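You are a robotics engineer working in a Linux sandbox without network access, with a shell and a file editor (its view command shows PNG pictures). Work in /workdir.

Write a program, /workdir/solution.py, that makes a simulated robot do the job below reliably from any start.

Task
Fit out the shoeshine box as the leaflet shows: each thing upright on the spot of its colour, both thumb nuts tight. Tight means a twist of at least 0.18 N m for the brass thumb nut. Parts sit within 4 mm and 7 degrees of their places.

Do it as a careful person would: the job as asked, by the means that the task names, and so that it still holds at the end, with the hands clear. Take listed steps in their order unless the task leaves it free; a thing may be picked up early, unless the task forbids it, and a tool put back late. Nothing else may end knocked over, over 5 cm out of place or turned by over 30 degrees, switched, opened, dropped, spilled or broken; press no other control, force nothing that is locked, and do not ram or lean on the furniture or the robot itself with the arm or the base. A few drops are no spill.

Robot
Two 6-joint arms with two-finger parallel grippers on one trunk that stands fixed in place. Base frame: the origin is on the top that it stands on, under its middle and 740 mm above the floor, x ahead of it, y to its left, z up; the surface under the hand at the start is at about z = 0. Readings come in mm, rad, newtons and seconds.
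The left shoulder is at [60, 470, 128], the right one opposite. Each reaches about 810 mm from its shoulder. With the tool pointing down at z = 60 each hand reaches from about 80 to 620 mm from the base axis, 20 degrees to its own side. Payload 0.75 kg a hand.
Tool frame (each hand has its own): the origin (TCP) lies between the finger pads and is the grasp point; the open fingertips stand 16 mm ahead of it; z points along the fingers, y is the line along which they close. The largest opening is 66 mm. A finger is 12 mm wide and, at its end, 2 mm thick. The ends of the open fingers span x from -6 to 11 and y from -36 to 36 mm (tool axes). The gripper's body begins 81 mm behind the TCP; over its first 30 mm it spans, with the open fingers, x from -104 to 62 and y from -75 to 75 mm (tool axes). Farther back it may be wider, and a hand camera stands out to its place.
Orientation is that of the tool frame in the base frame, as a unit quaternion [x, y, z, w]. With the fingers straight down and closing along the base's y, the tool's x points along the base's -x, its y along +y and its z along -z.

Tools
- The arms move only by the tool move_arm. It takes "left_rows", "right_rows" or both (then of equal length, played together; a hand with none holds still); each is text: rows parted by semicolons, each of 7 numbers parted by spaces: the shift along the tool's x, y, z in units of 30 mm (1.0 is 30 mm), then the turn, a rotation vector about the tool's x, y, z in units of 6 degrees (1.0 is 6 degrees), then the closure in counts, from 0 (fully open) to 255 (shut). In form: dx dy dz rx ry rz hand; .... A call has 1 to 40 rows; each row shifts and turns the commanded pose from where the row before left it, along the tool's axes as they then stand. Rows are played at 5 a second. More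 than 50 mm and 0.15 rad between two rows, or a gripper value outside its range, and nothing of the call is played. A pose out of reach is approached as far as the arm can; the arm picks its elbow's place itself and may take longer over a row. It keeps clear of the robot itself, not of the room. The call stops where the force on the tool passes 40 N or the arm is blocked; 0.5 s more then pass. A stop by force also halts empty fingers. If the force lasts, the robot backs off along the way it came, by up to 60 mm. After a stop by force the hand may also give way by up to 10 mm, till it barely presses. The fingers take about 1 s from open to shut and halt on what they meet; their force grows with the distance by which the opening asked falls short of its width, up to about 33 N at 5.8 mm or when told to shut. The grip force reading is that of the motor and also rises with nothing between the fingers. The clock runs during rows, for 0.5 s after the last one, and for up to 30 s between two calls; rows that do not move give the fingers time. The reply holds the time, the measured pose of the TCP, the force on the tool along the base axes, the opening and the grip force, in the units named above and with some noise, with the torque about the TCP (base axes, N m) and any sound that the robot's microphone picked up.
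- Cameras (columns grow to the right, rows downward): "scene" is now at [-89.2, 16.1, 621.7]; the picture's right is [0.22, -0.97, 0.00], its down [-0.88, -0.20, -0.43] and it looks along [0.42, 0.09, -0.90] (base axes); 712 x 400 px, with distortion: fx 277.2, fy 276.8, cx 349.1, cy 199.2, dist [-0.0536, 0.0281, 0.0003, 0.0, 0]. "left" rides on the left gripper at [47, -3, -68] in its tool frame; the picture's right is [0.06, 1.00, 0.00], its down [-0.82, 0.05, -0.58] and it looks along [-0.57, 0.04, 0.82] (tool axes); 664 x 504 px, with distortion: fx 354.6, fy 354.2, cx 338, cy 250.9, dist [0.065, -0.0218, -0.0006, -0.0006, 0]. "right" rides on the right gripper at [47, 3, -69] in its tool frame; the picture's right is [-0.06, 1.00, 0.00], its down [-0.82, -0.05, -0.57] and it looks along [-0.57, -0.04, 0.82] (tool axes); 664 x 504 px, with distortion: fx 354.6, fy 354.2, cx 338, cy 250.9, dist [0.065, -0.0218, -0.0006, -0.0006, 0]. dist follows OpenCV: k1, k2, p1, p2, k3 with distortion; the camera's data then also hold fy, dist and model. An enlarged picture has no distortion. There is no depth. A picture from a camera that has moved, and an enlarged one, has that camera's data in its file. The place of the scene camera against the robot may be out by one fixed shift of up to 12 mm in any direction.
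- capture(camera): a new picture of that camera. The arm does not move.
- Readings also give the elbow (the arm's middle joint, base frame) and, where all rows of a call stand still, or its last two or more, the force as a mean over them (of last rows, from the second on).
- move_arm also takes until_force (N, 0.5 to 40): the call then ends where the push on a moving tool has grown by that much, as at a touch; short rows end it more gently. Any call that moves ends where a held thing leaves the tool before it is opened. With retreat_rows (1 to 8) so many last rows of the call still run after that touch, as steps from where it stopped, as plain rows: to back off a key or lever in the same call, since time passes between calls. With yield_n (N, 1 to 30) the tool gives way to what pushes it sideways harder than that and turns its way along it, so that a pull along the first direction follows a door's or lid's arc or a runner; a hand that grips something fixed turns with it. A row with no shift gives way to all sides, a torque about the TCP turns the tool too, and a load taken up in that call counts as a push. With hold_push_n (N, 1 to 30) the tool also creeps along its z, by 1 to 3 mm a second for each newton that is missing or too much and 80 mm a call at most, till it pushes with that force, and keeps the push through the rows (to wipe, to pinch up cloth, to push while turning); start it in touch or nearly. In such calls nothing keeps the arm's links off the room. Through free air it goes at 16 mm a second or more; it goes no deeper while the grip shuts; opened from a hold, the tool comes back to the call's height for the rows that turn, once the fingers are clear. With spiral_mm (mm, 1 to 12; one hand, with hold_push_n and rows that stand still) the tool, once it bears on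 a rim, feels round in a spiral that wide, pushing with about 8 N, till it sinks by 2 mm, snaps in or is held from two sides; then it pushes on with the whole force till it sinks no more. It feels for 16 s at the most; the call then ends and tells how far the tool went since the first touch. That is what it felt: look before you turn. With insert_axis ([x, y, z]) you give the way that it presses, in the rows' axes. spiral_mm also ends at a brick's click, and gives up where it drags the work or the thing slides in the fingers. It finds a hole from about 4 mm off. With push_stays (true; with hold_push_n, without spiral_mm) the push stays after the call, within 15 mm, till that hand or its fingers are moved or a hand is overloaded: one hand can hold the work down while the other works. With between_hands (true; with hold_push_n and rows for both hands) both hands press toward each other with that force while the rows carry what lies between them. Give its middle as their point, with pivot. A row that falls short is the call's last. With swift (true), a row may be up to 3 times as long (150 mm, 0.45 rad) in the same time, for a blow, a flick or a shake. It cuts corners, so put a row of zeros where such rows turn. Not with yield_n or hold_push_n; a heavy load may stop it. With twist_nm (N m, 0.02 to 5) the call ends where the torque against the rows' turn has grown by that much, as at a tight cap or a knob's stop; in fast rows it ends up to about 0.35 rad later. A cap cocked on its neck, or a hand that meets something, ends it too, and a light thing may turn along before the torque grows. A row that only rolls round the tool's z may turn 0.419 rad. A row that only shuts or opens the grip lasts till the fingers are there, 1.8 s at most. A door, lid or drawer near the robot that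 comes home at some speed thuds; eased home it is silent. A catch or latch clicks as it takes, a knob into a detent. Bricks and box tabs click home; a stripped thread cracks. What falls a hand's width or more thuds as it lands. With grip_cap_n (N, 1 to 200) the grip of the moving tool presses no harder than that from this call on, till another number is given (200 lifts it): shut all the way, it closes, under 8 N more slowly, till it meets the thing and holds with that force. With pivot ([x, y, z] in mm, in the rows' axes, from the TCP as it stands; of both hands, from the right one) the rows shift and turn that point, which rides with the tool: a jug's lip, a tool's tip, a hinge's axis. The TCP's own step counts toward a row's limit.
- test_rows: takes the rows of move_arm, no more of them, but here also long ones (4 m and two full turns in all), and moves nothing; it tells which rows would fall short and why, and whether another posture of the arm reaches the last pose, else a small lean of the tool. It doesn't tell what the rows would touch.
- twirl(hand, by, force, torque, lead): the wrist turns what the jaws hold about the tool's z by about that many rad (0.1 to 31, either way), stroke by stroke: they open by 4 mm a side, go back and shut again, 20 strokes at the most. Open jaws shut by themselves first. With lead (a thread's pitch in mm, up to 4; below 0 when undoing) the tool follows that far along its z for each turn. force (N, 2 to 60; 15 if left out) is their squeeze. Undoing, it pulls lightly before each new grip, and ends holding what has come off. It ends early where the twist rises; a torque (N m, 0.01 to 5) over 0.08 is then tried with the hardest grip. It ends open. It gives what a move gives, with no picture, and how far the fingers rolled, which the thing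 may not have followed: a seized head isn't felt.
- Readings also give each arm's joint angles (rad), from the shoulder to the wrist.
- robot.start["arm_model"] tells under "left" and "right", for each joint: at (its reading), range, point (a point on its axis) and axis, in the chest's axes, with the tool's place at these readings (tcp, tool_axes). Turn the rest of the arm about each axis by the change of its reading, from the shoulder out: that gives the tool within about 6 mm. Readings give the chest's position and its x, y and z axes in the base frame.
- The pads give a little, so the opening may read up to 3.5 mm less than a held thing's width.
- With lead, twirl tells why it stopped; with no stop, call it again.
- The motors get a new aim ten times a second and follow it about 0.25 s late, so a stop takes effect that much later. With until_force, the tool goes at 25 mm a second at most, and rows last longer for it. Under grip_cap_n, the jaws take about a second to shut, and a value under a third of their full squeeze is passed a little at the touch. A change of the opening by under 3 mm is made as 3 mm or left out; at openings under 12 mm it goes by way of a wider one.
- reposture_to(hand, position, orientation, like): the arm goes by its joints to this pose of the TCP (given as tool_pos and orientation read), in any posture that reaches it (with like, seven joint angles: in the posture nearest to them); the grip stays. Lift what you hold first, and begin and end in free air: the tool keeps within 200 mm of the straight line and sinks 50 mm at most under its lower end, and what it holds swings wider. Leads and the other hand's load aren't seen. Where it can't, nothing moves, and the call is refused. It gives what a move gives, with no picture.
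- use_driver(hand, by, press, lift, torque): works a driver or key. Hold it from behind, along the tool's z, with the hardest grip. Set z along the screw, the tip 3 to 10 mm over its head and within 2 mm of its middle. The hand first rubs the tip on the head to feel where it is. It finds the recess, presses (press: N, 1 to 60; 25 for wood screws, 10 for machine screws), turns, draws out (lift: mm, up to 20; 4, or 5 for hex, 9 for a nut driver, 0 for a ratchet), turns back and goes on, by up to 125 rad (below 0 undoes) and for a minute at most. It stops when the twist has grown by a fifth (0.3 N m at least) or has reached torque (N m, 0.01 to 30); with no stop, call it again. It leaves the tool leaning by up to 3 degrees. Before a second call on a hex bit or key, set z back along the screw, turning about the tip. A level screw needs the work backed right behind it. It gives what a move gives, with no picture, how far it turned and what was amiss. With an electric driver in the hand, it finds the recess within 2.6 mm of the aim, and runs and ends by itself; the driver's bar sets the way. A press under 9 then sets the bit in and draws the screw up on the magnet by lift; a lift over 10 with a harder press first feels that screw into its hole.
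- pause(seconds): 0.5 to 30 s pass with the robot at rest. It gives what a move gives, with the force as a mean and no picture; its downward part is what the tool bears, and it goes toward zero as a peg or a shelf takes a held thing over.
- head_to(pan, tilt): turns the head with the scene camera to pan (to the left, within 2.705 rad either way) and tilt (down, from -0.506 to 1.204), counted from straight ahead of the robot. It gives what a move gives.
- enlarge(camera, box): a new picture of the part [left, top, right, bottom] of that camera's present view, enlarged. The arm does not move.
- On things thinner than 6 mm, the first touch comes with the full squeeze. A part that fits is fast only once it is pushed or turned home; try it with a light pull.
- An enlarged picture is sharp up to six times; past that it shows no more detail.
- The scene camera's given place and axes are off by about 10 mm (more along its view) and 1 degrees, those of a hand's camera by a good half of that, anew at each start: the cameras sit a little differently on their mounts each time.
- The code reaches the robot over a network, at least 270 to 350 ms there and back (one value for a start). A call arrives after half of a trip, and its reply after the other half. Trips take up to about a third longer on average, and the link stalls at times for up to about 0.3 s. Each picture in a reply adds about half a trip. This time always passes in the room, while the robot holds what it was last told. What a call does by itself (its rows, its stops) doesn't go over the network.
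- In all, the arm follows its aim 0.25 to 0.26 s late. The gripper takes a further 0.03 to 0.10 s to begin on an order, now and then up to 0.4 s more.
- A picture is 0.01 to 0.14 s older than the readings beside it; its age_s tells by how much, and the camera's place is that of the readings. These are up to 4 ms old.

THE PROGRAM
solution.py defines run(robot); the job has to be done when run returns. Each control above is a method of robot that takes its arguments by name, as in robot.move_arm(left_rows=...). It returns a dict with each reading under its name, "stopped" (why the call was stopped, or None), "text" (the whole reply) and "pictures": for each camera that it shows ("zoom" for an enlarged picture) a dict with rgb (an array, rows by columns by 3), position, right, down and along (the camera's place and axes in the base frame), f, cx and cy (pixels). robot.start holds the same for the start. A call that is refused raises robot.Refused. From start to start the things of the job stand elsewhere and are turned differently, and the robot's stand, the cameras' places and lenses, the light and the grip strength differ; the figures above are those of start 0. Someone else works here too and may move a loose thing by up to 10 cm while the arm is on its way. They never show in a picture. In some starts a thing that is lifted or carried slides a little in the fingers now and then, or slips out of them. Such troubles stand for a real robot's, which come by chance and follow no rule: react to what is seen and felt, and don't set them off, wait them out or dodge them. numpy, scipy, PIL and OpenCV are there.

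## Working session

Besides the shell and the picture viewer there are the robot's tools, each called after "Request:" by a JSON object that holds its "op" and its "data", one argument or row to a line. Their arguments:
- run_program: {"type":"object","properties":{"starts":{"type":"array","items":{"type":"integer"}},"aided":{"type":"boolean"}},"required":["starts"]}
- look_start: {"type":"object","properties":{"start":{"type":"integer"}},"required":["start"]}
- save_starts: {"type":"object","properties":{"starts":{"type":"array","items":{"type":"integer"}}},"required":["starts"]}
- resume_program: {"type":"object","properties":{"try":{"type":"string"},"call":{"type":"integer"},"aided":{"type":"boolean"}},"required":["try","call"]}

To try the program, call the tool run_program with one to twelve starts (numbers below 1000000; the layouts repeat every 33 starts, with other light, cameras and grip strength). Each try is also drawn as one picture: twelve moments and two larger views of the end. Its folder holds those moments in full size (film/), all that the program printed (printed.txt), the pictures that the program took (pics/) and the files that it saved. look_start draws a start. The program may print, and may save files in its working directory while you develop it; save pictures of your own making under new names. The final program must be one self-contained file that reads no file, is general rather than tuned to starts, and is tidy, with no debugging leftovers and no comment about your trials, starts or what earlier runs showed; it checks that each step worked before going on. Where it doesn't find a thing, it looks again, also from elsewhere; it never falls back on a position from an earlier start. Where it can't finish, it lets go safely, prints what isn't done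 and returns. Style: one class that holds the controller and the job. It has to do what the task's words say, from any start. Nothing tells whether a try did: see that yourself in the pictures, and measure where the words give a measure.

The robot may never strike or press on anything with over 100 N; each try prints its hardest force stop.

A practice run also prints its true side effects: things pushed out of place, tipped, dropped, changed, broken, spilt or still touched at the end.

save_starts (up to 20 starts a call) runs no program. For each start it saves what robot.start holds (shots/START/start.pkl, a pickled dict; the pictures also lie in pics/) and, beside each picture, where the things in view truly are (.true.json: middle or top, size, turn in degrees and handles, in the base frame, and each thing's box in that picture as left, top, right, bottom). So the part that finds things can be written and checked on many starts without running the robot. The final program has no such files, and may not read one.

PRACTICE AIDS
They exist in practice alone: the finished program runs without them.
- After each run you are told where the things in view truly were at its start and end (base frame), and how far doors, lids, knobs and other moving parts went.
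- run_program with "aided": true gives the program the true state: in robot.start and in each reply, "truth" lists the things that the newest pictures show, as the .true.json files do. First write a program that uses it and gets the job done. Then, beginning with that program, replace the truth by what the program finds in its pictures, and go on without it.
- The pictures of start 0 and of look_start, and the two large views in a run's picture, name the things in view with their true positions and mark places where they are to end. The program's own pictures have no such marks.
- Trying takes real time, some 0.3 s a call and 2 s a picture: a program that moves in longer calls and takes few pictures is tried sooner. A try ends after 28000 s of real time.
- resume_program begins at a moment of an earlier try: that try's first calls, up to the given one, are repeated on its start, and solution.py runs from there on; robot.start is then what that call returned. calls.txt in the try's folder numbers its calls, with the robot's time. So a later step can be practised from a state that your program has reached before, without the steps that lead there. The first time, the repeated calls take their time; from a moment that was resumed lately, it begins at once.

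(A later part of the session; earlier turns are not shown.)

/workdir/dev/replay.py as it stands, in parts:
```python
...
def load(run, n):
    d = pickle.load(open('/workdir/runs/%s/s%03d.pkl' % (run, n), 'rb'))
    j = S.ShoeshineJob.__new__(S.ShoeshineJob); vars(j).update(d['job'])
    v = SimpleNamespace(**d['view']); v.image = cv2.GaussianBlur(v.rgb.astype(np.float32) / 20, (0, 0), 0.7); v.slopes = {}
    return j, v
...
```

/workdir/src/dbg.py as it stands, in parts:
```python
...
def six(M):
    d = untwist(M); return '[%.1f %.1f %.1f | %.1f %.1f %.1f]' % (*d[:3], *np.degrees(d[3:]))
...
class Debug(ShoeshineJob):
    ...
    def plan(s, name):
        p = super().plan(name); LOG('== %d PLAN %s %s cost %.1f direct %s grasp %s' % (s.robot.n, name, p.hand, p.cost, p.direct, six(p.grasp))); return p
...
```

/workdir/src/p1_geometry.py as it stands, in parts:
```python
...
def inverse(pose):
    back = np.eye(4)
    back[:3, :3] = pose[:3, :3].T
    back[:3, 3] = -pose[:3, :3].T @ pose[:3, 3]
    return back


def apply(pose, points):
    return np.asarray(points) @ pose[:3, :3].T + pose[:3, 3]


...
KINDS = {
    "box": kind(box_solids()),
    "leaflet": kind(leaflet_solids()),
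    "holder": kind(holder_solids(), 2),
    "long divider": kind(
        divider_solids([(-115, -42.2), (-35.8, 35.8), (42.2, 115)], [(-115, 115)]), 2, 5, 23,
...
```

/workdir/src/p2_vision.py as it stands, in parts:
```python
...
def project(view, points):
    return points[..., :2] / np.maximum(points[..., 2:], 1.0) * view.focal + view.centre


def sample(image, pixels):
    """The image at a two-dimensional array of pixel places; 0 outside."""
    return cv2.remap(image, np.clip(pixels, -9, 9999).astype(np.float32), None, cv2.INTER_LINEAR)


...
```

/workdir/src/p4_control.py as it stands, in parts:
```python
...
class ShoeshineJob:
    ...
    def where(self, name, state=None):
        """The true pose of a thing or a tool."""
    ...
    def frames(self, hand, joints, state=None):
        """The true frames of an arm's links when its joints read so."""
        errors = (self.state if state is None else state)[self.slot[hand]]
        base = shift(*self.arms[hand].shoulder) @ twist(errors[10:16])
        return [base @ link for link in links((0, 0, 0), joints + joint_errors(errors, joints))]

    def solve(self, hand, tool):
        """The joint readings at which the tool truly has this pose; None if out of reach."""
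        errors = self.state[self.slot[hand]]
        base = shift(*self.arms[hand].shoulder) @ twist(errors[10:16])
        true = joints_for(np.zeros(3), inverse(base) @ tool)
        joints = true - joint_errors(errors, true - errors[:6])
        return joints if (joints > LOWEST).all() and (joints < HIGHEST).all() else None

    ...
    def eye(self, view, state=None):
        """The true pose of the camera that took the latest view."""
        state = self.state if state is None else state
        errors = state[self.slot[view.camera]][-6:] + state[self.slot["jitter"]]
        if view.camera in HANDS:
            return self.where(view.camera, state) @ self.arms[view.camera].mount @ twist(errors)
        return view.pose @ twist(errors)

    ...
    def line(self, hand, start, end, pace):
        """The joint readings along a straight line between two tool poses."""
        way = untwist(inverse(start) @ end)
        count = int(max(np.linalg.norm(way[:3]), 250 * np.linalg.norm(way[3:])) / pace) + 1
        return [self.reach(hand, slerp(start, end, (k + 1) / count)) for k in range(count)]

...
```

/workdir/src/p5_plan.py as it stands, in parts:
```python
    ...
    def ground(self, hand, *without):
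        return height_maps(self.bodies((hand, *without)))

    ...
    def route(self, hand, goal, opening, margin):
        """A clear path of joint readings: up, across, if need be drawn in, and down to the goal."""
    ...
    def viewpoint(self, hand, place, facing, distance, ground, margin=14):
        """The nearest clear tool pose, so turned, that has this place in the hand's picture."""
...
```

```bash
cd /workdir; cat src/dbg.py src/t3.py src/build.sh tmp/lg.sh dev/replay.py dev/plan_all.py tmp/grid.py; df -h /workdir | tail -1; nproc; free -g
```

```text
import pickle, time, os
np.set_printoptions(precision=2, suppress=True, linewidth=200)
TRUE = {'shoeshine box': ['box'], 'long divider': ['long divider'], 'short divider': ['short divider 1', 'short divider 2'],
        'blue cleaner bottle': ['blue bottle'], 'white whitener bottle': ['white bottle'], 'yellow dauber brush': ['brush'],
        'black cream jar': ['black jar'], 'red cream jar': ['red jar'], 'green cream jar': ['green jar'], 'bridge bar': ['bar'],
        'green footrest': ['footrest'], 'brass thumb nut': ['nut 1', 'nut 2'], 'leaflet': ['leaflet'], 'wooden divider holder': ['holder']}
def true_poses(truth):
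    out = {}; left = {k: list(v) for k, v in TRUE.items()}
    for t in truth:
        if left.get(t['name']):
            n = left[t['name']].pop(0); M = shift(t['centre'][0], t['centre'][1], t['foot_top_z'][0]) @ turn(z=math.radians(t['yaw']))
            out[n] = M @ shift(y=-96.5) @ turn(z=-np.pi / 2) if n == 'leaflet' else M
    return out
def six(M):
    d = untwist(M); return '[%.1f %.1f %.1f | %.1f %.1f %.1f]' % (*d[:3], *np.degrees(d[3:]))
class Rec:
    def __init__(s, robot): s._r = robot; s.n = 0; s.start = robot.start; s.Refused = getattr(robot, 'Refused', Exception); s.pics = []; s.truth = None; s.t = 0
    def __getattr__(s, k):
        f = getattr(s._r, k)
        def call(**a):
            r = f(**a); s.n += 1; s.t = r.get('time', s.t)
            if r.get('truth'): s.truth = r['truth']
            if r.get('stopped') or k == 'twirl' or 'sound' in r.get('text', '').lower() or r.get('sounds'):
                LOG(s.n, k, 'STOP' if r.get('stopped') else '', r.get('stopped'), ' / '.join(l for l in r['text'].split('\n') if not l.startswith(('left_', 'right_', 'chest', 'head', 'time', 'left j', 'right j')))[:400])
            return r
        return call
_log = []
def LOG(*a):
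    with open('log.txt', 'a') as f: print(*a, file=f)
class Debug(ShoeshineJob):
    def __init__(s, robot):
        s.shown = None; s.count = 0; super().__init__(Rec(robot))
    def flush(s):
        if s.shown is not None: cv2.imwrite('v%03d_%s.jpg' % (s.shown[2], s.shown[0].camera), s.shown[1]); s.shown = None
    def snap(s, camera, around=None):
        s.flush(); v = super().snap(camera, around); v.number = s.robot.n
        if s.keep and not os.path.exists('/workdir/tmp/nokeep'): pickle.dump(dict(view={**vars(v), 'image': None, 'slopes': {}}, job={k: x for k, x in vars(s).items() if k not in ('robot', 'shown', 'overview', 'reply')}, truth=s.robot.truth), open('s%03d.pkl' % v.number, 'wb'))
        s.shown = (v, cv2.resize(v.rgb[:, :, ::-1], None, fx=1.5, fy=1.5, interpolation=cv2.INTER_CUBIC), v.number); return v
    keep = True; fits = []
    def fit(s, view, name):
        t = time.time(); f = super().fit(view, name)
        if f:
            s.fits.append('%.2f n%d s%.1f %s' % (f.share, len(f.edges.found), f.surprise, six(twist(f.move)) if f.surprise > 1.5 or s.fits else ''))
            if s.shown is not None and s.shown[0] is view and len(s.fits) == 1:
                px = project(view, apply(inverse(s.eye(view)) @ s.where(name) @ twist(f.move), f.edges.points))
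                for p, ok in zip(px, f.edges.found): cv2.circle(s.shown[1], tuple(np.round(((p + .5) * 1.5 - .5) * 16).astype(int).tolist()), 18, (0, 255, 0) if ok else (0, 0, 255), -1, cv2.LINE_AA, 4)
        return f
    def align(s, hand, tool, *a, **k):
        s.trace = []; ok = super().align(hand, tool, *a, **k); LOG('  %d align %s' % (s.robot.n, ' '.join('%.1f/%.1f(%.0f)' % e for e in s.trace))); return ok
    trace = []; verbose = False
    def error(s, hand, tool):
        e = super().error(hand, tool); t = (*e, s.reply[hand + '_contact_force'][2])
        if s.verbose and (not s.trace or s.trace[-1] != t):
            W = turn(z=s.arms[hand].joints[0]); now = s.where(hand); d = now @ inverse(tool)
            LOG('      err rad/tan/z %s rot %s' % (W[:3, :3].T @ (now - tool)[:3, 3], np.degrees(W[:3, :3].T @ untwist(d)[3:])))
        if not s.trace or s.trace[-1] != t: s.trace.append(t)
        return e
    def from_truth(s, names=None):
        for n, M in true_poses(s.robot.truth).items():
            if n not in s.things: s.note(n, None, M, (3, 3, .1, .002, .002, .001 if KINDS[n].round else .03))
        for n in KINDS:
            if 'divider' in n and n in s.things and 'holder' in s.things and s.things[n].parent is None:
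                y = 35 * round((inverse(s.where('holder')) @ s.where(n))[1, 3] / 35); s.note(n, 'holder', shift(0, y, 12), (1, .5, .1, .01, .002, .006))
    def off(s, name):
        if name not in KINDS or name == 'leaflet' or not s.robot.truth: return ''
        c = apply(s.where(name), (0, 0, KINDS[name].top / 2)); key = [k for k, v in TRUE.items() if name in v][0]
        ts = [t for t in s.robot.truth if t['name'] == key]
        if not ts: return ''
        t = min(ts, key=lambda t: np.linalg.norm(c - t['centre'])); d = c - t['centre']
        return 'OFF %.1f %.1f %.1f' % tuple(d) + ('' if KINDS[name].round else ' yaw %.1f' % ((np.degrees(yaw_of(s.where(name))) - t.get('yaw', 0) + 90) % 180 - 90))
    def measure(s, view, name, *a):
        s.fits = []; ok = super().measure(view, name, *a)
        LOG('   %d %s sees %s: %s  %s  %s' % (s.robot.n, view.camera, name, ok, ' // '.join(s.fits), s.off(name))); return ok
    def plan(s, name):
        p = super().plan(name); LOG('== %d PLAN %s %s cost %.1f direct %s grasp %s' % (s.robot.n, name, p.hand, p.cost, p.direct, six(p.grasp))); return p
    def lower(s, hand, tool, *a, **k):
        s.trace = []; ok = super().lower(hand, tool, *a, **k); LOG('  %d lower %s %s f %s' % (s.robot.n, ok, ' '.join('%.1f/%.1f(%.0f)' % e for e in s.trace), s.reply[hand + '_contact_force'])); return ok
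    def set_opening(s, hand, opening, wait=True, **k):
        super().set_opening(hand, opening, wait, **k)
        if wait: LOG('  %d opening %.1f -> %.1f force %.1f' % (s.robot.n, opening, s.arms[hand].opening, s.reply[hand + '_grip_force']))
    def check_hold(s, hand):
        v = super().check_hold(hand); n = s.arms[hand].held; LOG('  in hand', six(inverse(s.where(n)) @ s.where(hand) @ FINGERTIP @ turn(y=np.pi)), 'opening', s.arms[hand].opening); return v
    @classmethod
    def resume(cls, robot, run, n, overview=4):
        j = cls.__new__(cls); j.shown = None; d = pickle.load(open('/workdir/runs/%s/s%03d.pkl' % (run, n), 'rb'))
        vars(j).update(d['job']); j.robot = Rec(robot); j.robot.n = n; j.robot.truth = d['truth']
        j.overview = SimpleNamespace(**pickle.load(open('/workdir/runs/%s/s%03d.pkl' % (run, overview), 'rb'))['view'])
        j.read(j.robot.pause(seconds=0.5)); return j
    def begin(j):
        j.robot.truth = j.robot.start['truth']; j.from_truth()
        for h in HANDS: j.park(h)
        j.read(j.robot.head_to(pan=0.0, tilt=1.0)); j.overview = j.snap('scene'); j.from_truth()
        j.measure(j.overview, 'box')
        j.measure(j.snap('scene', j.outline('box')), 'box')
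        for y0, y1 in ((-620, -150), (-230, 230), (150, 620)):
            v = j.snap('scene', np.array(list(product((20, 600), (y0, y1), (0, 60)))))
            for n in KINDS:
                if n in j.things and y0 < j.where(n)[1, 3] < y1: j.measure(v, n)
        for h in HANDS[::-1]:
            LOG(h, 'calibrated', j.calibrate(h), j.state[j.slot[h]] / ARM_DOUBT); j.park(h)
def run(robot):
    j = Debug(robot); j.begin()
    for n in STEPS:
        for attempt in range(3):
            try:
                j.carry(n); LOG('DONE', n, six(inverse(j.where('box')) @ j.where(n))); break
            except Trouble as t:
                LOG('TROUBLE', j.robot.n, t); print(j.robot.n, t)
                if any(a.held for a in j.arms.values()) or 'divider' in n: j.flush(); return
                for h in HANDS: j.set_opening(h, 66, wait=False); j.park(h)
                v = j.snap('scene')
                for m, M in true_poses(j.robot.truth).items():
                    if m not in j.done and m != 'box' and 'divider' not in m: j.note(m, None, M, (3, 3, .1, .002, .002, .001 if KINDS[m].round else .03))
    j.flush()
#!/bin/bash
# build.sh [test.py]: with a test file, a debug build; without, the final program
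cd /workdir/src
if [ -n "$1" ]; then cat p[1-8]*.py dbg.py "$@" > ../solution.py; else cat p[1-9]*.py > ../solution.py; fi
python -m pyflakes ../solution.py 2>/dev/null | head; python -m py_compile ../solution.py
#!/bin/bash
# brief log: lg.sh run [from-pattern]
sed -n "/${2:-PLAN}/,\$p" /workdir/runs/$1/log.txt | grep -v "sees box: True" | grep -v "err rad" | grep -vP "sees .*: True  (0\.[89]\d|1\.00) n\d+ s[012]\.\d[^/]*(//.*)?OFF -?[01]\.\d -?[01]\.\d -?[01]\.\d" | sed 's/ f \[.*//; s/  */ /g' | cut -c1-200
import sys, pickle, importlib.util
spec = importlib.util.spec_from_file_location('sol', '/workdir/solution.py'); S = importlib.util.module_from_spec(spec); sys.modules['sol'] = S; spec.loader.exec_module(S)
globals().update({k: v for k, v in vars(S).items() if not k.startswith('__')})
def load(run, n):
    d = pickle.load(open('/workdir/runs/%s/s%03d.pkl' % (run, n), 'rb'))
    j = S.ShoeshineJob.__new__(S.ShoeshineJob); vars(j).update(d['job'])
    v = SimpleNamespace(**d['view']); v.image = cv2.GaussianBlur(v.rgb.astype(np.float32) / 20, (0, 0), 0.7); v.slopes = {}
    return j, v
def overlay(j, v, names, fits, out, scale=1.5):
    im = cv2.resize(v.rgb[:, :, ::-1], None, fx=scale, fy=scale, interpolation=cv2.INTER_CUBIC)
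    for name, f in zip(names, fits):
        if not f: continue
        px = project(v, apply(inverse(j.eye(v)) @ j.where(name) @ twist(f.move), f.edges.points))
        for p, ok in zip(px, f.edges.found): cv2.circle(im, tuple(np.round(((p + .5) * scale - .5) * 16).astype(int).tolist()), 18, (0, 255, 0) if ok else (0, 0, 255), -1, cv2.LINE_AA, 4)
    cv2.imwrite(out, im)
def desc(f): return 'hidden' if not f else 'share %.2f n %d surprise %.1f move %s sd %s' % (f.share, len(f.edges.found), f.surprise, six(twist(f.move)), np.sqrt(np.diag(f.covariance)[:3]))
import pickle,sys,time,json,os
sys.path.insert(0,'/workdir')
from solution import *
os.chdir('/workdir/tmp')
def job(s):
    st=pickle.load(open(f'/workdir/shots/{s}/start.pkl','rb')); j=Debug(SimpleNamespace(start=st)); th={}
    for c in('scene','left','right'):
        for t in json.load(open(f'/workdir/shots/{s}/pics/000_{c}.true.json'))['things']: th[t['name']+str(t['centre'])]=t
    j.robot.truth=list(th.values()); j.from_truth()
    for h in HANDS:
        p=j.arms[h].shoulder+(250,-20*np.sign(j.arms[h].shoulder[1]),160); j.arms[h].joints=j.solve(h,shift(*p)@j.facing(h,p))
    return j
if __name__=='__main__':
  for s in map(int,sys.argv[1:]):
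    j=job(s); out=[]; t=time.time()
    for n in STEPS:
        txt=''
        for k in range(3):
            try: p=j.plan(n)
            except Trouble as e: txt+='FAIL'; j.note(n,'box',inverse(j.where('box'))@j.seats(n)[0],FIRM); break
            txt+='%s%d'%(p.hand[0].upper(),round(np.degrees(np.pi-tilt_of(p.grasp))))+('' if KINDS[n].round else '@%d'%p.grasp[0,3])+('(%.1f)'%p.cost if p.direct else '>')
            j.note(n,'box',inverse(j.where('box'))@p.goal,FIRM)
            if p.direct: break
        j.done.append(n); out.append(txt)
    print(s,' '.join(out),'%.0fs'%(time.time()-t),flush=True)
import sys, cv2, numpy as np
# usage: grid.py out cols scale files...
out=sys.argv[1]; cols=int(sys.argv[2]); sc=float(sys.argv[3]); fs=sys.argv[4:]
ims=[cv2.imread(f) for f in fs]
H=max(i.shape[0] for i in ims); W=max(i.shape[1] for i in ims)
o=[]
for f,i in zip(fs,ims):
    c=np.zeros((H,W,3),np.uint8); c[:i.shape[0],:i.shape[1]]=i
    c=cv2.resize(c,None,fx=sc,fy=sc,interpolation=cv2.INTER_AREA if sc<1 else cv2.INTER_CUBIC)
    cv2.putText(c,f.split('/')[-1][:-4],(4,14),0,0.5,(0,255,255),1)
    o.append(c)
while len(o)%cols: o.append(o[0]*0)
cv2.imwrite(out,np.vstack([np.hstack(o[k:k+cols]) for k in range(0,len(o),cols)]))
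/dev/vda        252G  4.6G   77G   6% /
2
               total        used        free      shared  buff/cache   available
Mem:               3           0           3           0           0           3
Swap:              0           0           0
```

```bash
cd /workdir; for s in 3 4 8; do echo "=== $s"; tmp/lg.sh 027_start$s "PLAN bar" | tail -32; done
```

```text
=== 3
== 373 PLAN bar right cost 2.1 direct True grasp [-64.6 -0.0 21.0 | 0.0 150.8 0.0]
 379 align 3.0/3.0(1) 1.4/-0.2(1)
 382 lower True 1.4/27.8(1) 1.9/20.7(3) 1.4/7.7(3) 2.2/0.2(2)
 383 opening 0.0 -> 31.0 force 27.0
 in hand [-61.2 -0.2 4.9 | -0.9 -28.1 -0.1] opening 31.0
 387 right sees bar: True 0.86 n96 s7.4 [-1.7 -0.8 -8.8 | -0.6 7.9 -0.6] // 0.96 n96 s2.1 [-0.3 -0.9 -9.0 | -0.8 8.0 -0.6] OFF -0.2 0.5 -0.2 yaw -0.6
 in hand [-62.3 -0.1 5.3 | 0.0 -36.1 0.3] opening 31.0
 394 align 1.3/2.7(0) 1.3/5.1(0) 1.0/4.7(2) 1.7/3.1(2) 0.9/4.0(2) 0.8/1.9(1)
 in hand [-62.2 -0.1 5.2 | -0.6 -36.2 0.4] opening 31.0
 in hand [-62.2 -0.2 5.2 | -0.5 -36.4 0.4] opening 31.0
 gate 25 height 18.3 [-1.4, -0.8, 0.4]
 406 lower False 0.5/4.2(1) 1.4/1.0(2) 0.5/1.1(4) 1.8/1.4(7) 2.0/1.5(11) 2.5/1.4(12)
TROUBLE 406 the bar does not go home
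=== 4
== 342 PLAN bar right cost 1.0 direct True grasp [-61.9 -0.0 20.8 | 0.0 160.5 0.0]
 348 align 2.9/-0.9(2) 0.2/-0.6(1)
 352 lower True 0.2/27.4(1) 1.8/17.0(2) 0.8/5.5(2) 0.8/3.0(2) 0.5/-0.7(2)
 353 opening 0.0 -> 31.1 force 33.6
 in hand [-60.3 -0.1 3.4 | -0.3 -18.2 -0.0] opening 31.1
 in hand [-60.5 -0.1 3.5 | -0.3 -18.3 -0.0] opening 31.1
 358 scene sees bar: True 0.95 n305 s4.2 [-0.8 -0.2 0.3 | 1.1 0.1 0.0] // 0.95 n302 s1.3 [-0.7 -0.4 0.2 | 0.9 0.4 -0.1] OFF -0.3 0.7 -0.3 yaw 0.0
 364 align 1.5/1.8(1) 0.9/3.8(2) 1.6/6.1(0) 2.6/4.5(1) 1.5/1.7(2) 0.4/3.0(1)
 in hand [-60.0 -0.1 3.3 | -1.1 -18.3 0.1] opening 31.1
 366 scene sees bar: True 0.95 n296 s3.0 [-0.2 0.0 -0.2 | 0.1 0.1 0.1] OFF -0.1 -0.3 0.3 yaw 0.0
 in hand [-59.9 -0.1 3.3 | -1.2 -17.9 0.1] opening 31.1
 gate 25 height 16.7 [0.3, 0.9, 0.9]
 376 lower False 0.6/5.9(3) 0.3/1.2(3) 0.8/0.9(10) 0.9/0.9(12) 1.0/1.0(12) 1.9/1.3(14)
TROUBLE 376 the bar does not go home
=== 8
== 346 PLAN bar right cost 0.3 direct True grasp [14.1 -0.0 20.0 | -179.4 0.0 15.3]
 352 align 4.2/4.2(3) 0.6/-0.4(1)
 356 lower True 0.6/27.6(1) 0.5/17.0(3) 1.4/6.3(4) 0.7/3.7(3) 0.9/-0.3(2)
 357 opening 0.0 -> 31.0 force 32.4
 in hand [14.7 0.1 4.0 | -13.7 0.2 -179.0] opening 31.0
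 in hand [14.6 0.1 4.0 | -13.8 0.2 -179.0] opening 31.0
 362 scene sees bar: True 0.86 n292 s3.1 [0.2 0.1 0.4 | -1.0 -0.1 -0.0] // 0.83 n292 s1.9 [0.1 0.4 0.2 | -1.2 -0.3 -0.2] OFF 0.5 -0.3 0.3 yaw 0.1
 366 align 2.3/-0.5(2) 0.9/5.1(1) 1.3/1.0(2) 0.7/2.2(2)
 in hand [14.4 0.2 3.8 | -13.8 1.6 -179.0] opening 31.0
 in hand [14.4 0.2 3.8 | -13.9 1.7 -179.0] opening 31.0
 gate 25 height 24.0 [3.3, 2.6, 2.2]
 in hand [14.4 0.2 3.8 | -13.9 1.5 -179.0] opening 31.0
 381 align 1.1/7.6(1) 1.1/1.1(1) 0.9/-3.8(-0) 0.7/-3.0(1) 1.2/-3.0(2) 0.7/-0.5(2)
 in hand [14.4 0.2 3.8 | -14.0 1.6 -179.1] opening 31.0
 in hand [14.4 0.2 3.7 | -14.2 1.6 -179.1] opening 31.0
 gate 25 height 17.8 [5.1, 6.5, 0.9]
 393 lower False 1.1/1.5(2) 1.1/0.9(6) 1.1/0.9(7) 0.8/1.0(9) 1.0/0.9(11) 1.0/0.8(13)
TROUBLE 393 the bar does not go home
```

```bash
cd /workdir; for s in 7 11; do echo "=== $s"; tmp/lg.sh 027_start$s "PLAN blue" | tail -20; done; echo ==== 13; tmp/lg.sh 027_start13 "PLAN long" | tail -40; echo ==== 15;  tmp/lg.sh 027_start15 "PLAN long" | tail -70
```

```text
=== 7
== 212 PLAN blue bottle right cost 3.5 direct True grasp [3.2 -3.2 72.0 | -151.7 62.8 39.6]
 219 align 4.3/6.5(2) 0.6/0.0(3)
 224 lower True 0.6/48.8(3) 1.1/37.0(4) 0.9/25.2(3) 0.6/14.5(3) 1.1/4.7(2) 0.6/0.3(3)
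 225 opening 0.0 -> 38.7 force 32.8
 227 right sees blue bottle: True 0.71 n175 s1.9 [-1.2 2.2 -0.2 | 1.3 0.7 0.0] // 0.64 n175 s0.9 [-1.5 2.4 -0.3 | 2.8 1.8 0.0] // 0.70 n176 s0.4 [-1.2 2.3 -0.3 | 1.4 0.8 -0.0] OFF 0.8 0.3 -0.6
 in hand [-0.4 -0.1 56.7 | 32.8 -12.8 131.9] opening 38.7
TROUBLE 227 the blue bottle cannot be set down as it is held
=== 11
== 252 PLAN blue bottle right cost 1.9 direct False grasp [-3.5 0.9 69.8 | -178.5 23.5 0.0]
 254 right sees blue bottle: True 0.76 n82 s2.5 [0.4 -0.9 0.6 | 0.0 -0.1 -0.0] OFF -1.5 -0.3 -0.5
 259 align 4.4/2.3(2) 1.5/-0.8(2) 0.8/-0.3(2)
 265 lower True 0.8/48.5(2) 0.3/38.8(3) 0.9/25.7(2) 1.0/11.3(2) 0.7/5.2(3) 0.6/1.1(2) 0.5/-1.6(2)
 266 opening 0.0 -> 38.8 force 25.5
 in hand [-0.2 0.0 51.5 | -0.7 0.7 165.2] opening 38.8
 270 right sees blue bottle: True 0.69 n129 s1.8 [-1.8 0.1 -0.1 | 0.2 1.4 0.0] // 0.85 n125 s0.3 [-0.1 0.3 -0.1 | 0.2 0.1 -0.0] // 0.68 n122 s0.1 [-1.7 0.3 -0.1 | 0.3 1.3 0.0] OFF -0.8 -0.1 0.3
 in hand [-0.2 -0.0 51.7 | -0.9 1.0 165.2] opening 38.8
 273 align 0.3/-3.0(1) 0.5/-0.7(1)
 275 lower True 0.5/9.3(1) 0.8/6.0(1) 1.4/0.6(1)
 in hand [-0.3 -0.1 51.6 | -1.0 1.1 165.2] opening 38.8
 282 lower False 1.4/8.7(1) 0.5/2.5(0) 0.5/1.0(6) 0.7/1.0(7) 1.6/1.0(13) 1.7/1.0(13) 2.5/0.8(17)
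 283 opening 48.0 -> 49.0 force 0.1
== 286 PLAN blue bottle right cost 7.2 direct True grasp [6.9 -1.8 71.7 | -163.7 21.6 57.9]
 292 align 3.7/4.4(2) 0.9/-1.1(2)
 298 lower True 0.9/47.7(2) 1.0/37.6(2) 0.5/23.9(2) 2.0/12.9(2) 0.6/3.4(2) 0.7/1.8(3) 1.0/-1.1(3)
 299 opening 0.0 -> 38.8 force 25.3
 in hand [-0.3 0.3 54.9 | 54.4 -6.6 156.8] opening 38.8
TROUBLE 301 the blue bottle cannot be set down as it is held
==== 13
== 28 PLAN long divider left cost 0.6 direct True grasp [-11.4 0.0 38.8 | 0.0 180.0 -0.0]
 30 left sees long divider: True 0.95 n119 s3.4 [-0.9 2.3 0.5 | -0.7 -0.0 1.5] OFF -0.5 -0.1 -0.0 yaw 0.3
 33 align 0.8/-0.4(3)
 38 lower True 0.8/28.6(3) 1.1/16.1(3) 1.4/7.4(3) 0.7/2.2(1) 1.2/0.9(2) 1.2/0.1(4)
 39 opening 0.0 -> 3.8 force 33.4
 in hand [-14.7 -0.0 22.3 | -0.1 0.3 -0.2] opening 3.8
 in hand [-15.3 -0.1 23.0 | -0.2 0.8 -0.2] opening 3.8
 46 align 1.2/0.2(1) 0.8/-0.1(2)
 in hand [-15.3 -0.1 22.7 | -0.4 0.5 -0.1] opening 3.8
 in hand [-15.3 -0.2 22.7 | -0.6 0.6 -0.2] opening 3.8
 gate 30 height 20.9 [2.5, -3.3, 1.1]
 56 lower True 1.0/2.2(3) 1.1/1.0(2) 1.4/0.1(3)
 57 opening 13.0 -> 13.7 force 0.0
DONE long divider [0.9 -0.1 11.3 | 0.4 0.0 -0.0]
== 60 PLAN short divider 1 left cost 1.3 direct True grasp [26.0 -0.0 38.7 | 178.9 -0.0 19.8]
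TROUBLE 63 the left hand has no clear way
==== 15
== 30 PLAN long divider left cost 0.2 direct True grasp [-11.4 -0.0 38.8 | 0.0 180.0 0.0]
 36 align 1.9/1.5(2) 0.2/1.1(2)
 40 lower True 0.2/30.1(2) 0.3/16.6(3) 0.4/6.7(2) 0.6/3.4(3) 0.5/-0.2(1)
 41 opening 0.0 -> 4.1 force 25.5
 in hand [-15.1 -0.3 22.1 | -1.1 0.1 -0.0] opening 3.8
 in hand [-15.4 -0.2 22.5 | -0.8 0.3 -0.2] opening 3.8
 51 align 1.1/6.1(2) 1.3/-0.8(2) 1.4/-1.0(1) 0.7/-1.6(2)
 in hand [-15.7 -0.1 22.7 | -0.2 0.4 -0.1] opening 3.8
 in hand [-16.0 -0.1 23.1 | -0.0 0.6 0.0] opening 3.8
 gate 30 height 29.0 [0.3, 0.3, 1.4]
 in hand [-16.2 -0.0 23.4 | -0.0 0.9 -0.2] opening 3.8
 63 align 1.7/1.9(-0) 0.8/0.1(0)
 in hand [-16.6 -0.0 23.9 | -0.1 1.3 -0.1] opening 3.8
 in hand [-16.4 -0.1 23.7 | -0.1 1.1 -0.0] opening 3.8
 gate 30 height 30.5 [0.8, -2.1, 2.0]
 in hand [-16.4 -0.1 23.7 | -0.1 1.3 -0.1] opening 3.8
 75 align 3.1/7.1(0) 0.7/4.0(1) 0.8/2.1(1)
 in hand [-16.3 -0.1 23.5 | -0.1 1.2 -0.1] opening 3.8
 in hand [-16.3 -0.1 23.4 | -0.1 1.1 -0.0] opening 3.8
 gate 30 height 30.0 [2.2, -1.8, 1.2]
 in hand [-16.3 -0.1 23.5 | -0.1 1.4 -0.0] opening 3.8
 90 align 2.4/7.5(1) 0.8/3.8(0) 1.0/3.5(1) 0.8/4.0(2) 0.6/4.0(1) 0.8/1.3(2)
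 in hand [-16.3 -0.1 23.4 | -0.1 1.5 -0.1] opening 3.8
 in hand [-16.4 -0.1 23.4 | -0.1 1.6 -0.0] opening 3.8
 gate 30 height 23.8 [-0.1, 0.0, 0.1]
 99 lower True 0.9/5.1(3) 0.9/1.6(3) 0.8/-0.6(3)
 100 opening 13.0 -> 13.9 force 0.1
 103 left sees long divider: True 0.78 n168 s2.2 [0.7 -0.1 -1.5 | 0.4 -1.6 0.8] OFF 0.5 -0.6 -1.1 yaw 0.2
DONE long divider [-1.0 0.9 10.0 | -2.7 -0.1 -179.2]
== 103 PLAN short divider 1 left cost 0.6 direct True grasp [-41.1 0.0 40.0 | -0.0 170.3 -0.0]
104 move_arm STOP stopped in row 31 (left hand): the arm was blocked (upper arm on something outside); the commanded pose is now the measured one the left upper arm leant on something, up to 44 N / ha
TROUBLE 104 the left hand was stopped: stopped in row 31 (left hand): the arm was blocked (upper arm on something outside); the commanded pose is now the measured one
```

```bash
cd /workdir; ls runs/027_start15 | head -80 | tr '\n' ' '; echo; tail -5 runs/027_start15/calls.txt | cut -c1-300; grep -A3 "^104" runs/027_start15/log.txt | cut -c1-600; cat runs/027_start15/printed.txt; ls runs/027_start15/film
```

```text
calls.txt film film.png log.txt pics printed.txt s004.pkl s005.pkl s006.pkl s007.pkl s008.pkl s010.pkl s012.pkl s014.pkl s016.pkl s019.pkl s021.pkl s023.pkl s025.pkl s027.pkl s029.pkl s032.pkl s034.pkl s043.pkl s046.pkl s047.pkl s053.pkl s054.pkl s057.pkl s058.pkl s060.pkl s061.pkl s064.pkl s065.pkl s068.pkl s069.pkl s071.pkl s072.pkl s076.pkl s077.pkl s080.pkl s081.pkl s083.pkl s084.pkl s091.pkl s092.pkl s095.pkl s096.pkl s103.pkl solution.py v004_scene.jpg v005_scene.jpg v006_scene.jpg v007_scene.jpg v008_scene.jpg v010_right.jpg v012_right.jpg v014_right.jpg v016_right.jpg v019_left.jpg v021_left.jpg v023_left.jpg v025_left.jpg v027_left.jpg v029_left.jpg v032_left.jpg v034_left.jpg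 v043_left.jpg v046_left.jpg v047_scene.jpg v053_left.jpg v054_scene.jpg v057_left.jpg v058_scene.jpg v060_left.jpg v061_scene.jpg v064_left.jpg v065_scene.jpg v068_left.jpg v069_scene.jpg 
100 275.2 s move_arm
101 276.9 s move_arm
102 281.4 s move_arm
103 281.8 s capture
104 289.5 s move_arm
104 move_arm STOP stopped in row 31 (left hand): the arm was blocked (upper arm on something outside); the commanded pose is now the measured one the left upper arm leant on something, up to 44 N / hardest press of base, trunk or arm so far: 43 N / stops so far: 1 / stopped in row 31 (left hand): the arm was blocked (upper arm on something outside); the commanded pose is now the measured one
TROUBLE 104 the left hand was stopped: stopped in row 31 (left hand): the arm was blocked (upper arm on something outside); the commanded pose is now the measured one
104 the left hand was stopped: stopped in row 31 (left hand): the arm was blocked (upper arm on something outside); the commanded pose is now the measured one
00_0s.png
01_14s.png
02_40s.png
03_58s.png
04_75s.png
05_96s.png
06_116s.png
07_140s.png
08_166s.png
09_203s.png
10_251s.png
11_290s.png
```

View /workdir/runs/027_start15/film.png

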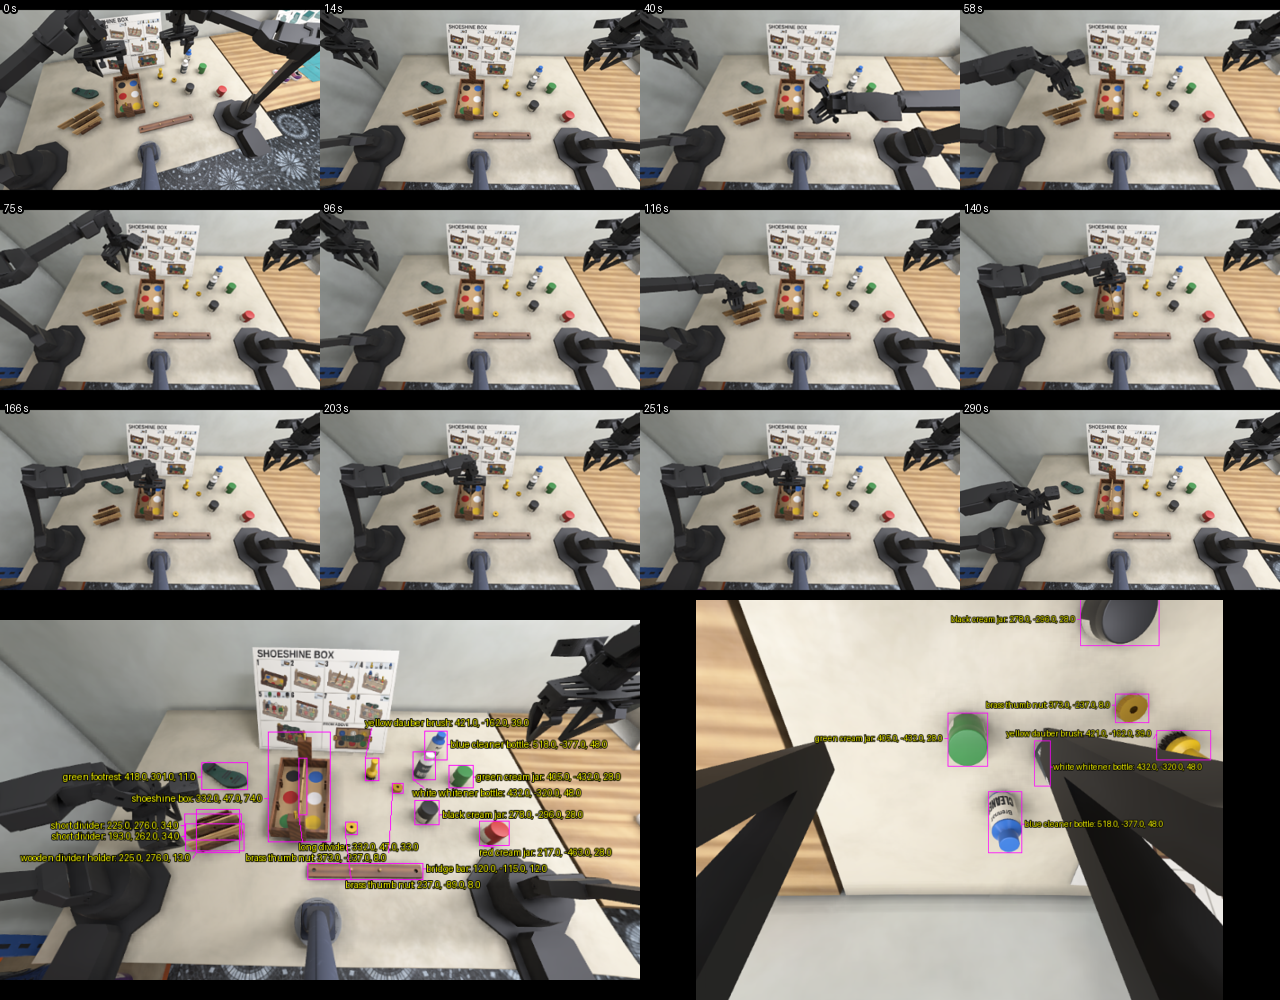

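```bash
cd /workdir; cat > tmp/r3.py <<'E'
import sys; sys.path.insert(0,'/workdir/dev')
from replay import *
j,v=load('027_start15',103)
print(j.arms['left'].joints, j.arms['left'].shoulder)
j.done.append('long divider') if 'long divider' not in j.done else None
p=j.plan('short divider 1'); name='short divider 1'; hand='left'
facing = j.where(name) @ p.grasp; facing[:3,3]=0
place = apply(j.where(name), (0, 0, KINDS[name].top / 2)); ground=j.ground(hand)
tool=j.viewpoint(hand, place, facing, 190, ground)
print(six(tool), j.solve(hand,tool))
for m in (40,26,14,8):
    path=j.route(hand,j.solve(hand,tool),66,m)
    if path: break
for k,q in enumerate(path): print(k,q, j.frames(hand,q)[1][:3,3], j.frames(hand,q)[2][:3,3])
E
python tmp/r3.py; python tmp/grid.py tmp/a.png 4 0.5 $(for i in 0 1 2 3 4 5 6 7 8 9 10 11 12 13 14 15; do echo shots/$i/pics/000_scene.png; done); python tmp/grid.py tmp/b.png 4 0.5 $(for i in $(seq 16 32); do echo shots/$i/pics/000_scene.png; done)
```

```text
[-0.99  0.6   1.13 -0.01  1.45 -0.03] [ 59.9 470.1 128. ]
[172.5 313.4 127.8 | 95.1 143.0 -8.3] [-0.87 -0.42  2.27 -0.07  1.17  0.29]
0 [-0.99  0.6   1.09 -0.01  1.5  -0.03] [148.27 327.93 381.29] [307.15  76.99 146.92]
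1 [-0.99  0.59  1.05 -0.01  1.55 -0.03] [147.54 329.01 382.17] [307.15  76.99 161.92]
2 [-0.99  0.59  1.05 -0.01  1.55 -0.03] [147.54 329.01 382.17] [307.15  76.99 161.92]
3 [-0.99  0.55  1.1  -0.02  1.53 -0.02] [142.84 337.82 388.57] [303.85  85.38 165.85]
4 [-0.98  0.51  1.15 -0.02  1.52 -0.01] [137.93 346.79 394.58] [300.33  93.94 169.41]
5 [-0.98  0.47  1.19 -0.02  1.5   0.01] [132.81 355.89 400.19] [296.61 102.67 172.58]
6 [-0.97  0.44  1.24 -0.02  1.49  0.02] [127.5  365.11 405.4 ] [292.68 111.54 175.35]
7 [-0.97  0.4   1.29 -0.02  1.47  0.03] [121.99 374.45 410.19] [288.55 120.55 177.72]
8 [-0.96  0.36  1.33 -0.03  1.46  0.04] [116.3  383.87 414.56] [284.24 129.68 179.68]
9 [-0.96  0.32  1.38 -0.03  1.44  0.06] [110.43 393.37 418.5 ] [279.74 138.9  181.23]
10 [-0.96  0.28  1.43 -0.03  1.43  0.07] [104.39 402.93 422.01] [275.07 148.22 182.35]
11 [-0.95  0.24  1.47 -0.03  1.41  0.08] [ 98.19 412.54 425.08] [270.24 157.6  183.04]
12 [-0.95  0.2   1.52 -0.03  1.4   0.09] [ 91.84 422.18 427.7 ] [265.25 167.04 183.31]
13 [-0.94  0.17  1.57 -0.04  1.39  0.1 ] [ 85.34 431.83 429.88] [260.11 176.53 183.14]
14 [-0.94  0.13  1.61 -0.04  1.37  0.12] [ 78.71 441.48 431.61] [254.84 186.03 182.52]
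15 [-0.93  0.09  1.66 -0.04  1.36  0.13] [ 71.96 451.12 432.88] [249.44 195.55 181.47]
16 [-0.93  0.05  1.71 -0.04  1.34  0.14] [ 65.09 460.72 433.7 ] [243.92 205.06 179.98]
17 [-0.92  0.01  1.75 -0.04  1.33  0.15] [ 58.12 470.28 434.07] [238.29 214.54 178.04]
18 [-0.92 -0.03  1.8  -0.05  1.31  0.17] [ 51.05 479.77 433.97] [232.56 224.   175.66]
19 [-0.91 -0.07  1.85 -0.05  1.3   0.18] [ 43.91 489.19 433.42] [226.75 233.4  172.83]
20 [-0.91 -0.11  1.9  -0.05  1.28  0.19] [ 36.69 498.52 432.41] [220.87 242.74 169.56]
21 [-0.91 -0.14  1.94 -0.05  1.27  0.2 ] [ 29.42 507.74 430.95] [214.92 251.99 165.85]
22 [-0.9  -0.18  1.99 -0.05  1.25  0.21] [ 22.1  516.84 429.04] [208.92 261.16 161.7 ]
23 [-0.9  -0.22  2.04 -0.06  1.24  0.23] [ 14.74 525.81 426.68] [202.88 270.22 157.11]
24 [-0.89 -0.26  2.08 -0.06  1.22  0.24] [  7.36 534.63 423.87] [196.81 279.16 152.1 ]
25 [-0.89 -0.3   2.13 -0.06  1.21  0.25] [ -0.03 543.29 420.62] [190.73 287.96 146.65]
26 [-0.88 -0.34  2.18 -0.06  1.19  0.26] [ -7.42 551.78 416.93] [184.64 296.62 140.78]
27 [-0.88 -0.38  2.22 -0.06  1.18  0.28] [-14.79 560.09 412.81] [178.57 305.12 134.49]
28 [-0.87 -0.42  2.27 -0.07  1.17  0.29] [-22.14 568.19 408.26] [172.51 313.45 127.79]
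29 [-0.87 -0.42  2.27 -0.07  1.17  0.29] [-22.14 568.19 408.26] [172.51 313.45 127.79]
```

View /workdir/tmp/a.png

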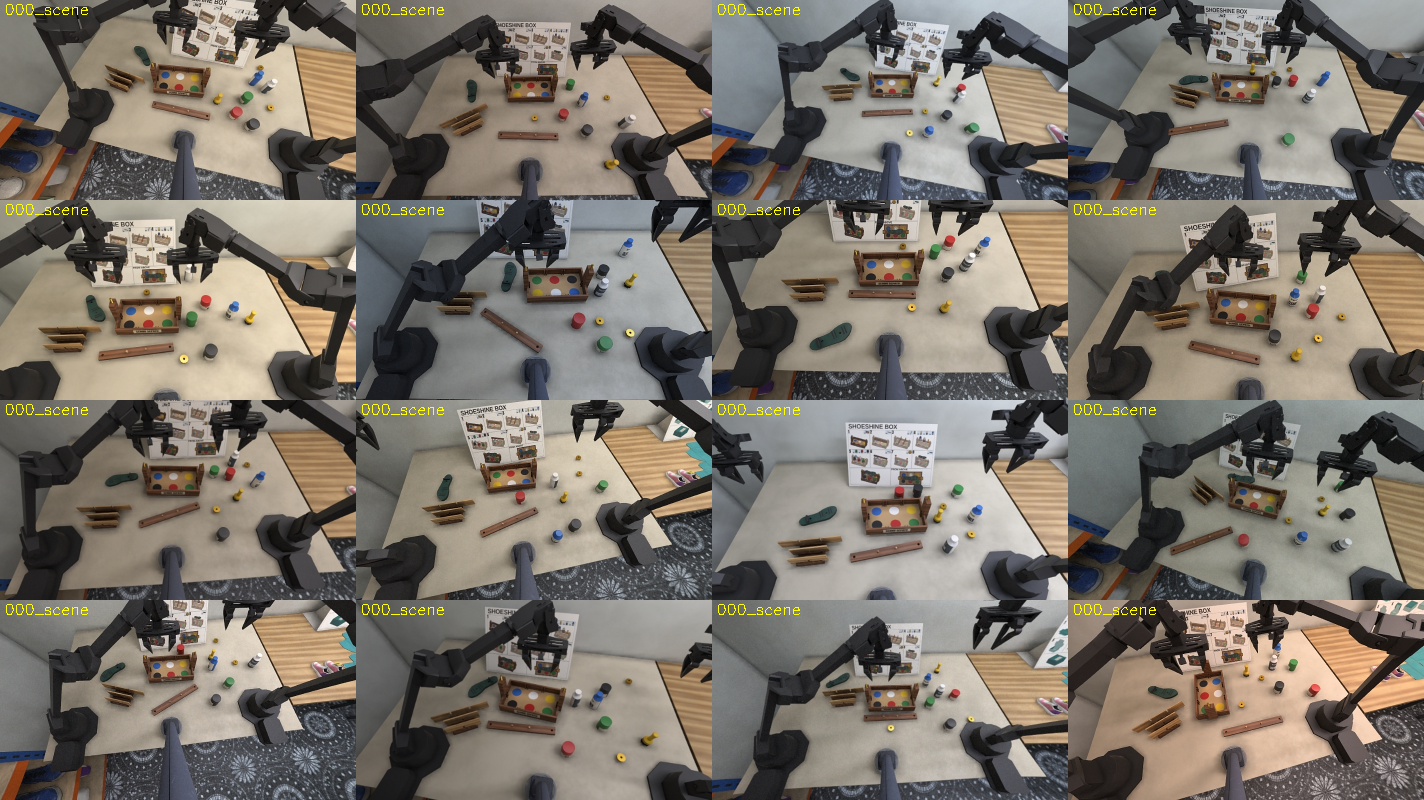

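View /workdir/tmp/b.png

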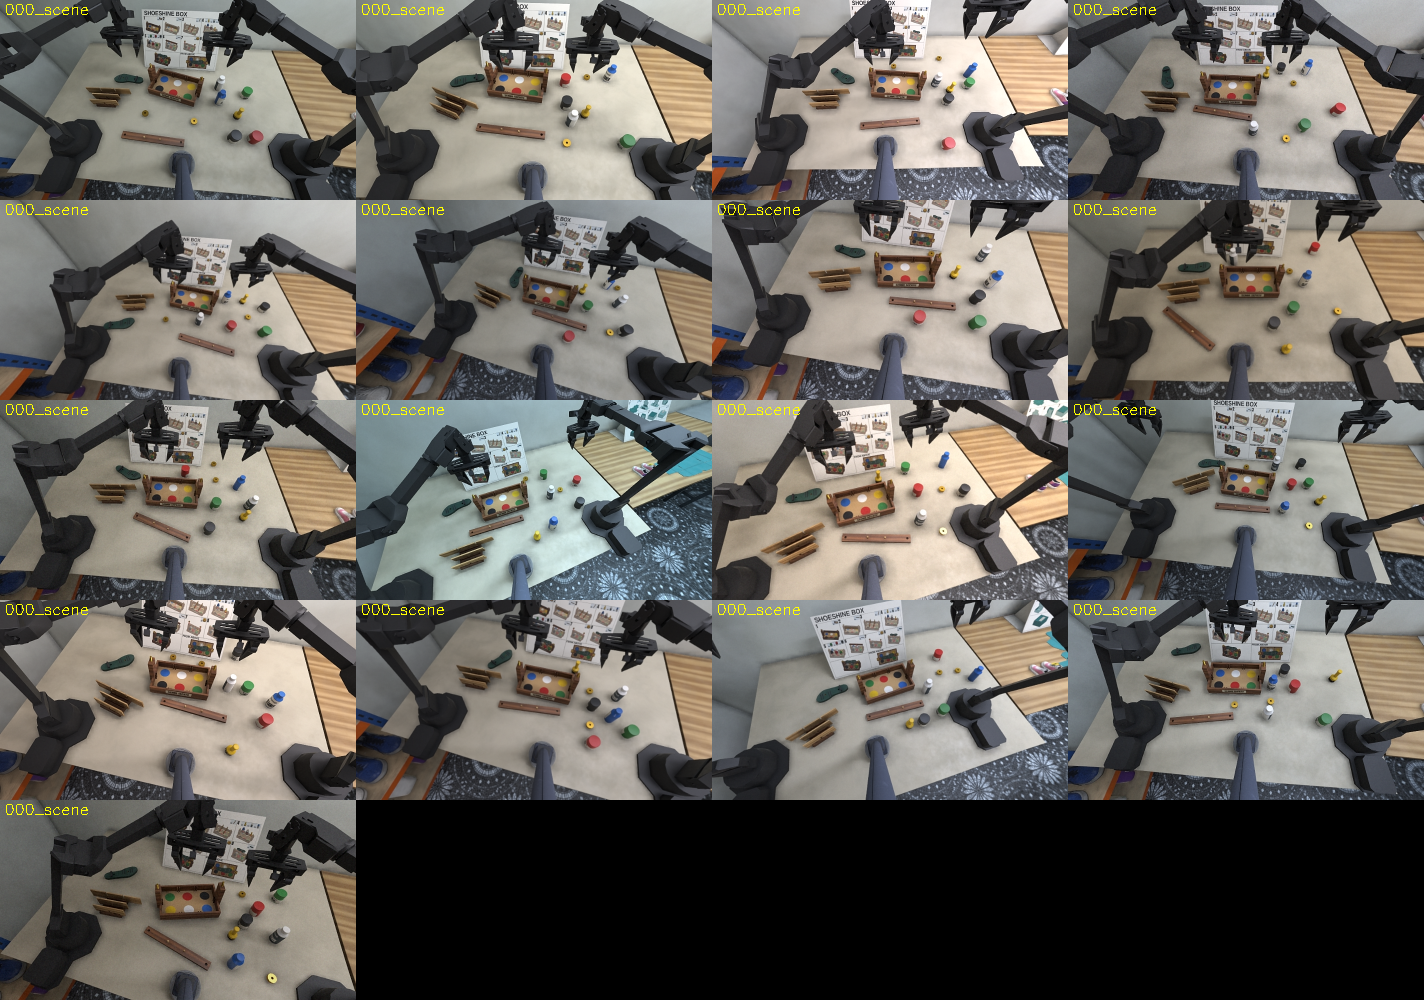

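```bash
cd /workdir; cat > tmp/r4.py <<'E'
import sys; sys.path.insert(0,'/workdir/dev')
from replay import *
import glob
outs=[]
for run in ['027_start0','027_start3','027_start4','027_start7','027_start8','027_start11','027_start13','027_start15']:
    j,_=load(run,8); _,v=load(run,4)
    E=inverse(j.eye(v))
    # top view
    xs=np.arange(820,-250,-2.); ys=np.arange(800,-800,-2.)
    P=np.stack(np.broadcast_arrays(xs[:,None],ys[None,:],0.),-1)
    px=project(v,apply(E,P.reshape(-1,3))).reshape(len(xs),len(ys),2)
    im=sample(v.rgb,px)[:,:,::-1].copy()
    for y in (700,650,600,-600,-650,-700): cv2.line(im,(int((800-y)/2),0),(int((800-y)/2),30),(0,0,255),1); cv2.line(im,(int((800-y)/2),200),(int((800-y)/2),230),(0,0,255),1)
    for x in (700,750,0,-100): cv2.line(im,(100,int((820-x)/2)),(130,int((820-x)/2)),(0,0,255),1)
    cv2.imwrite('tmp/o%d.jpg'%len(outs),im); outs.append('tmp/o%d.jpg'%len(outs))
print(' '.join(outs))
E
python tmp/grid.py tmp/a.png 2 0.9 $(python tmp/r4.py)
```

```text
(no output)
```

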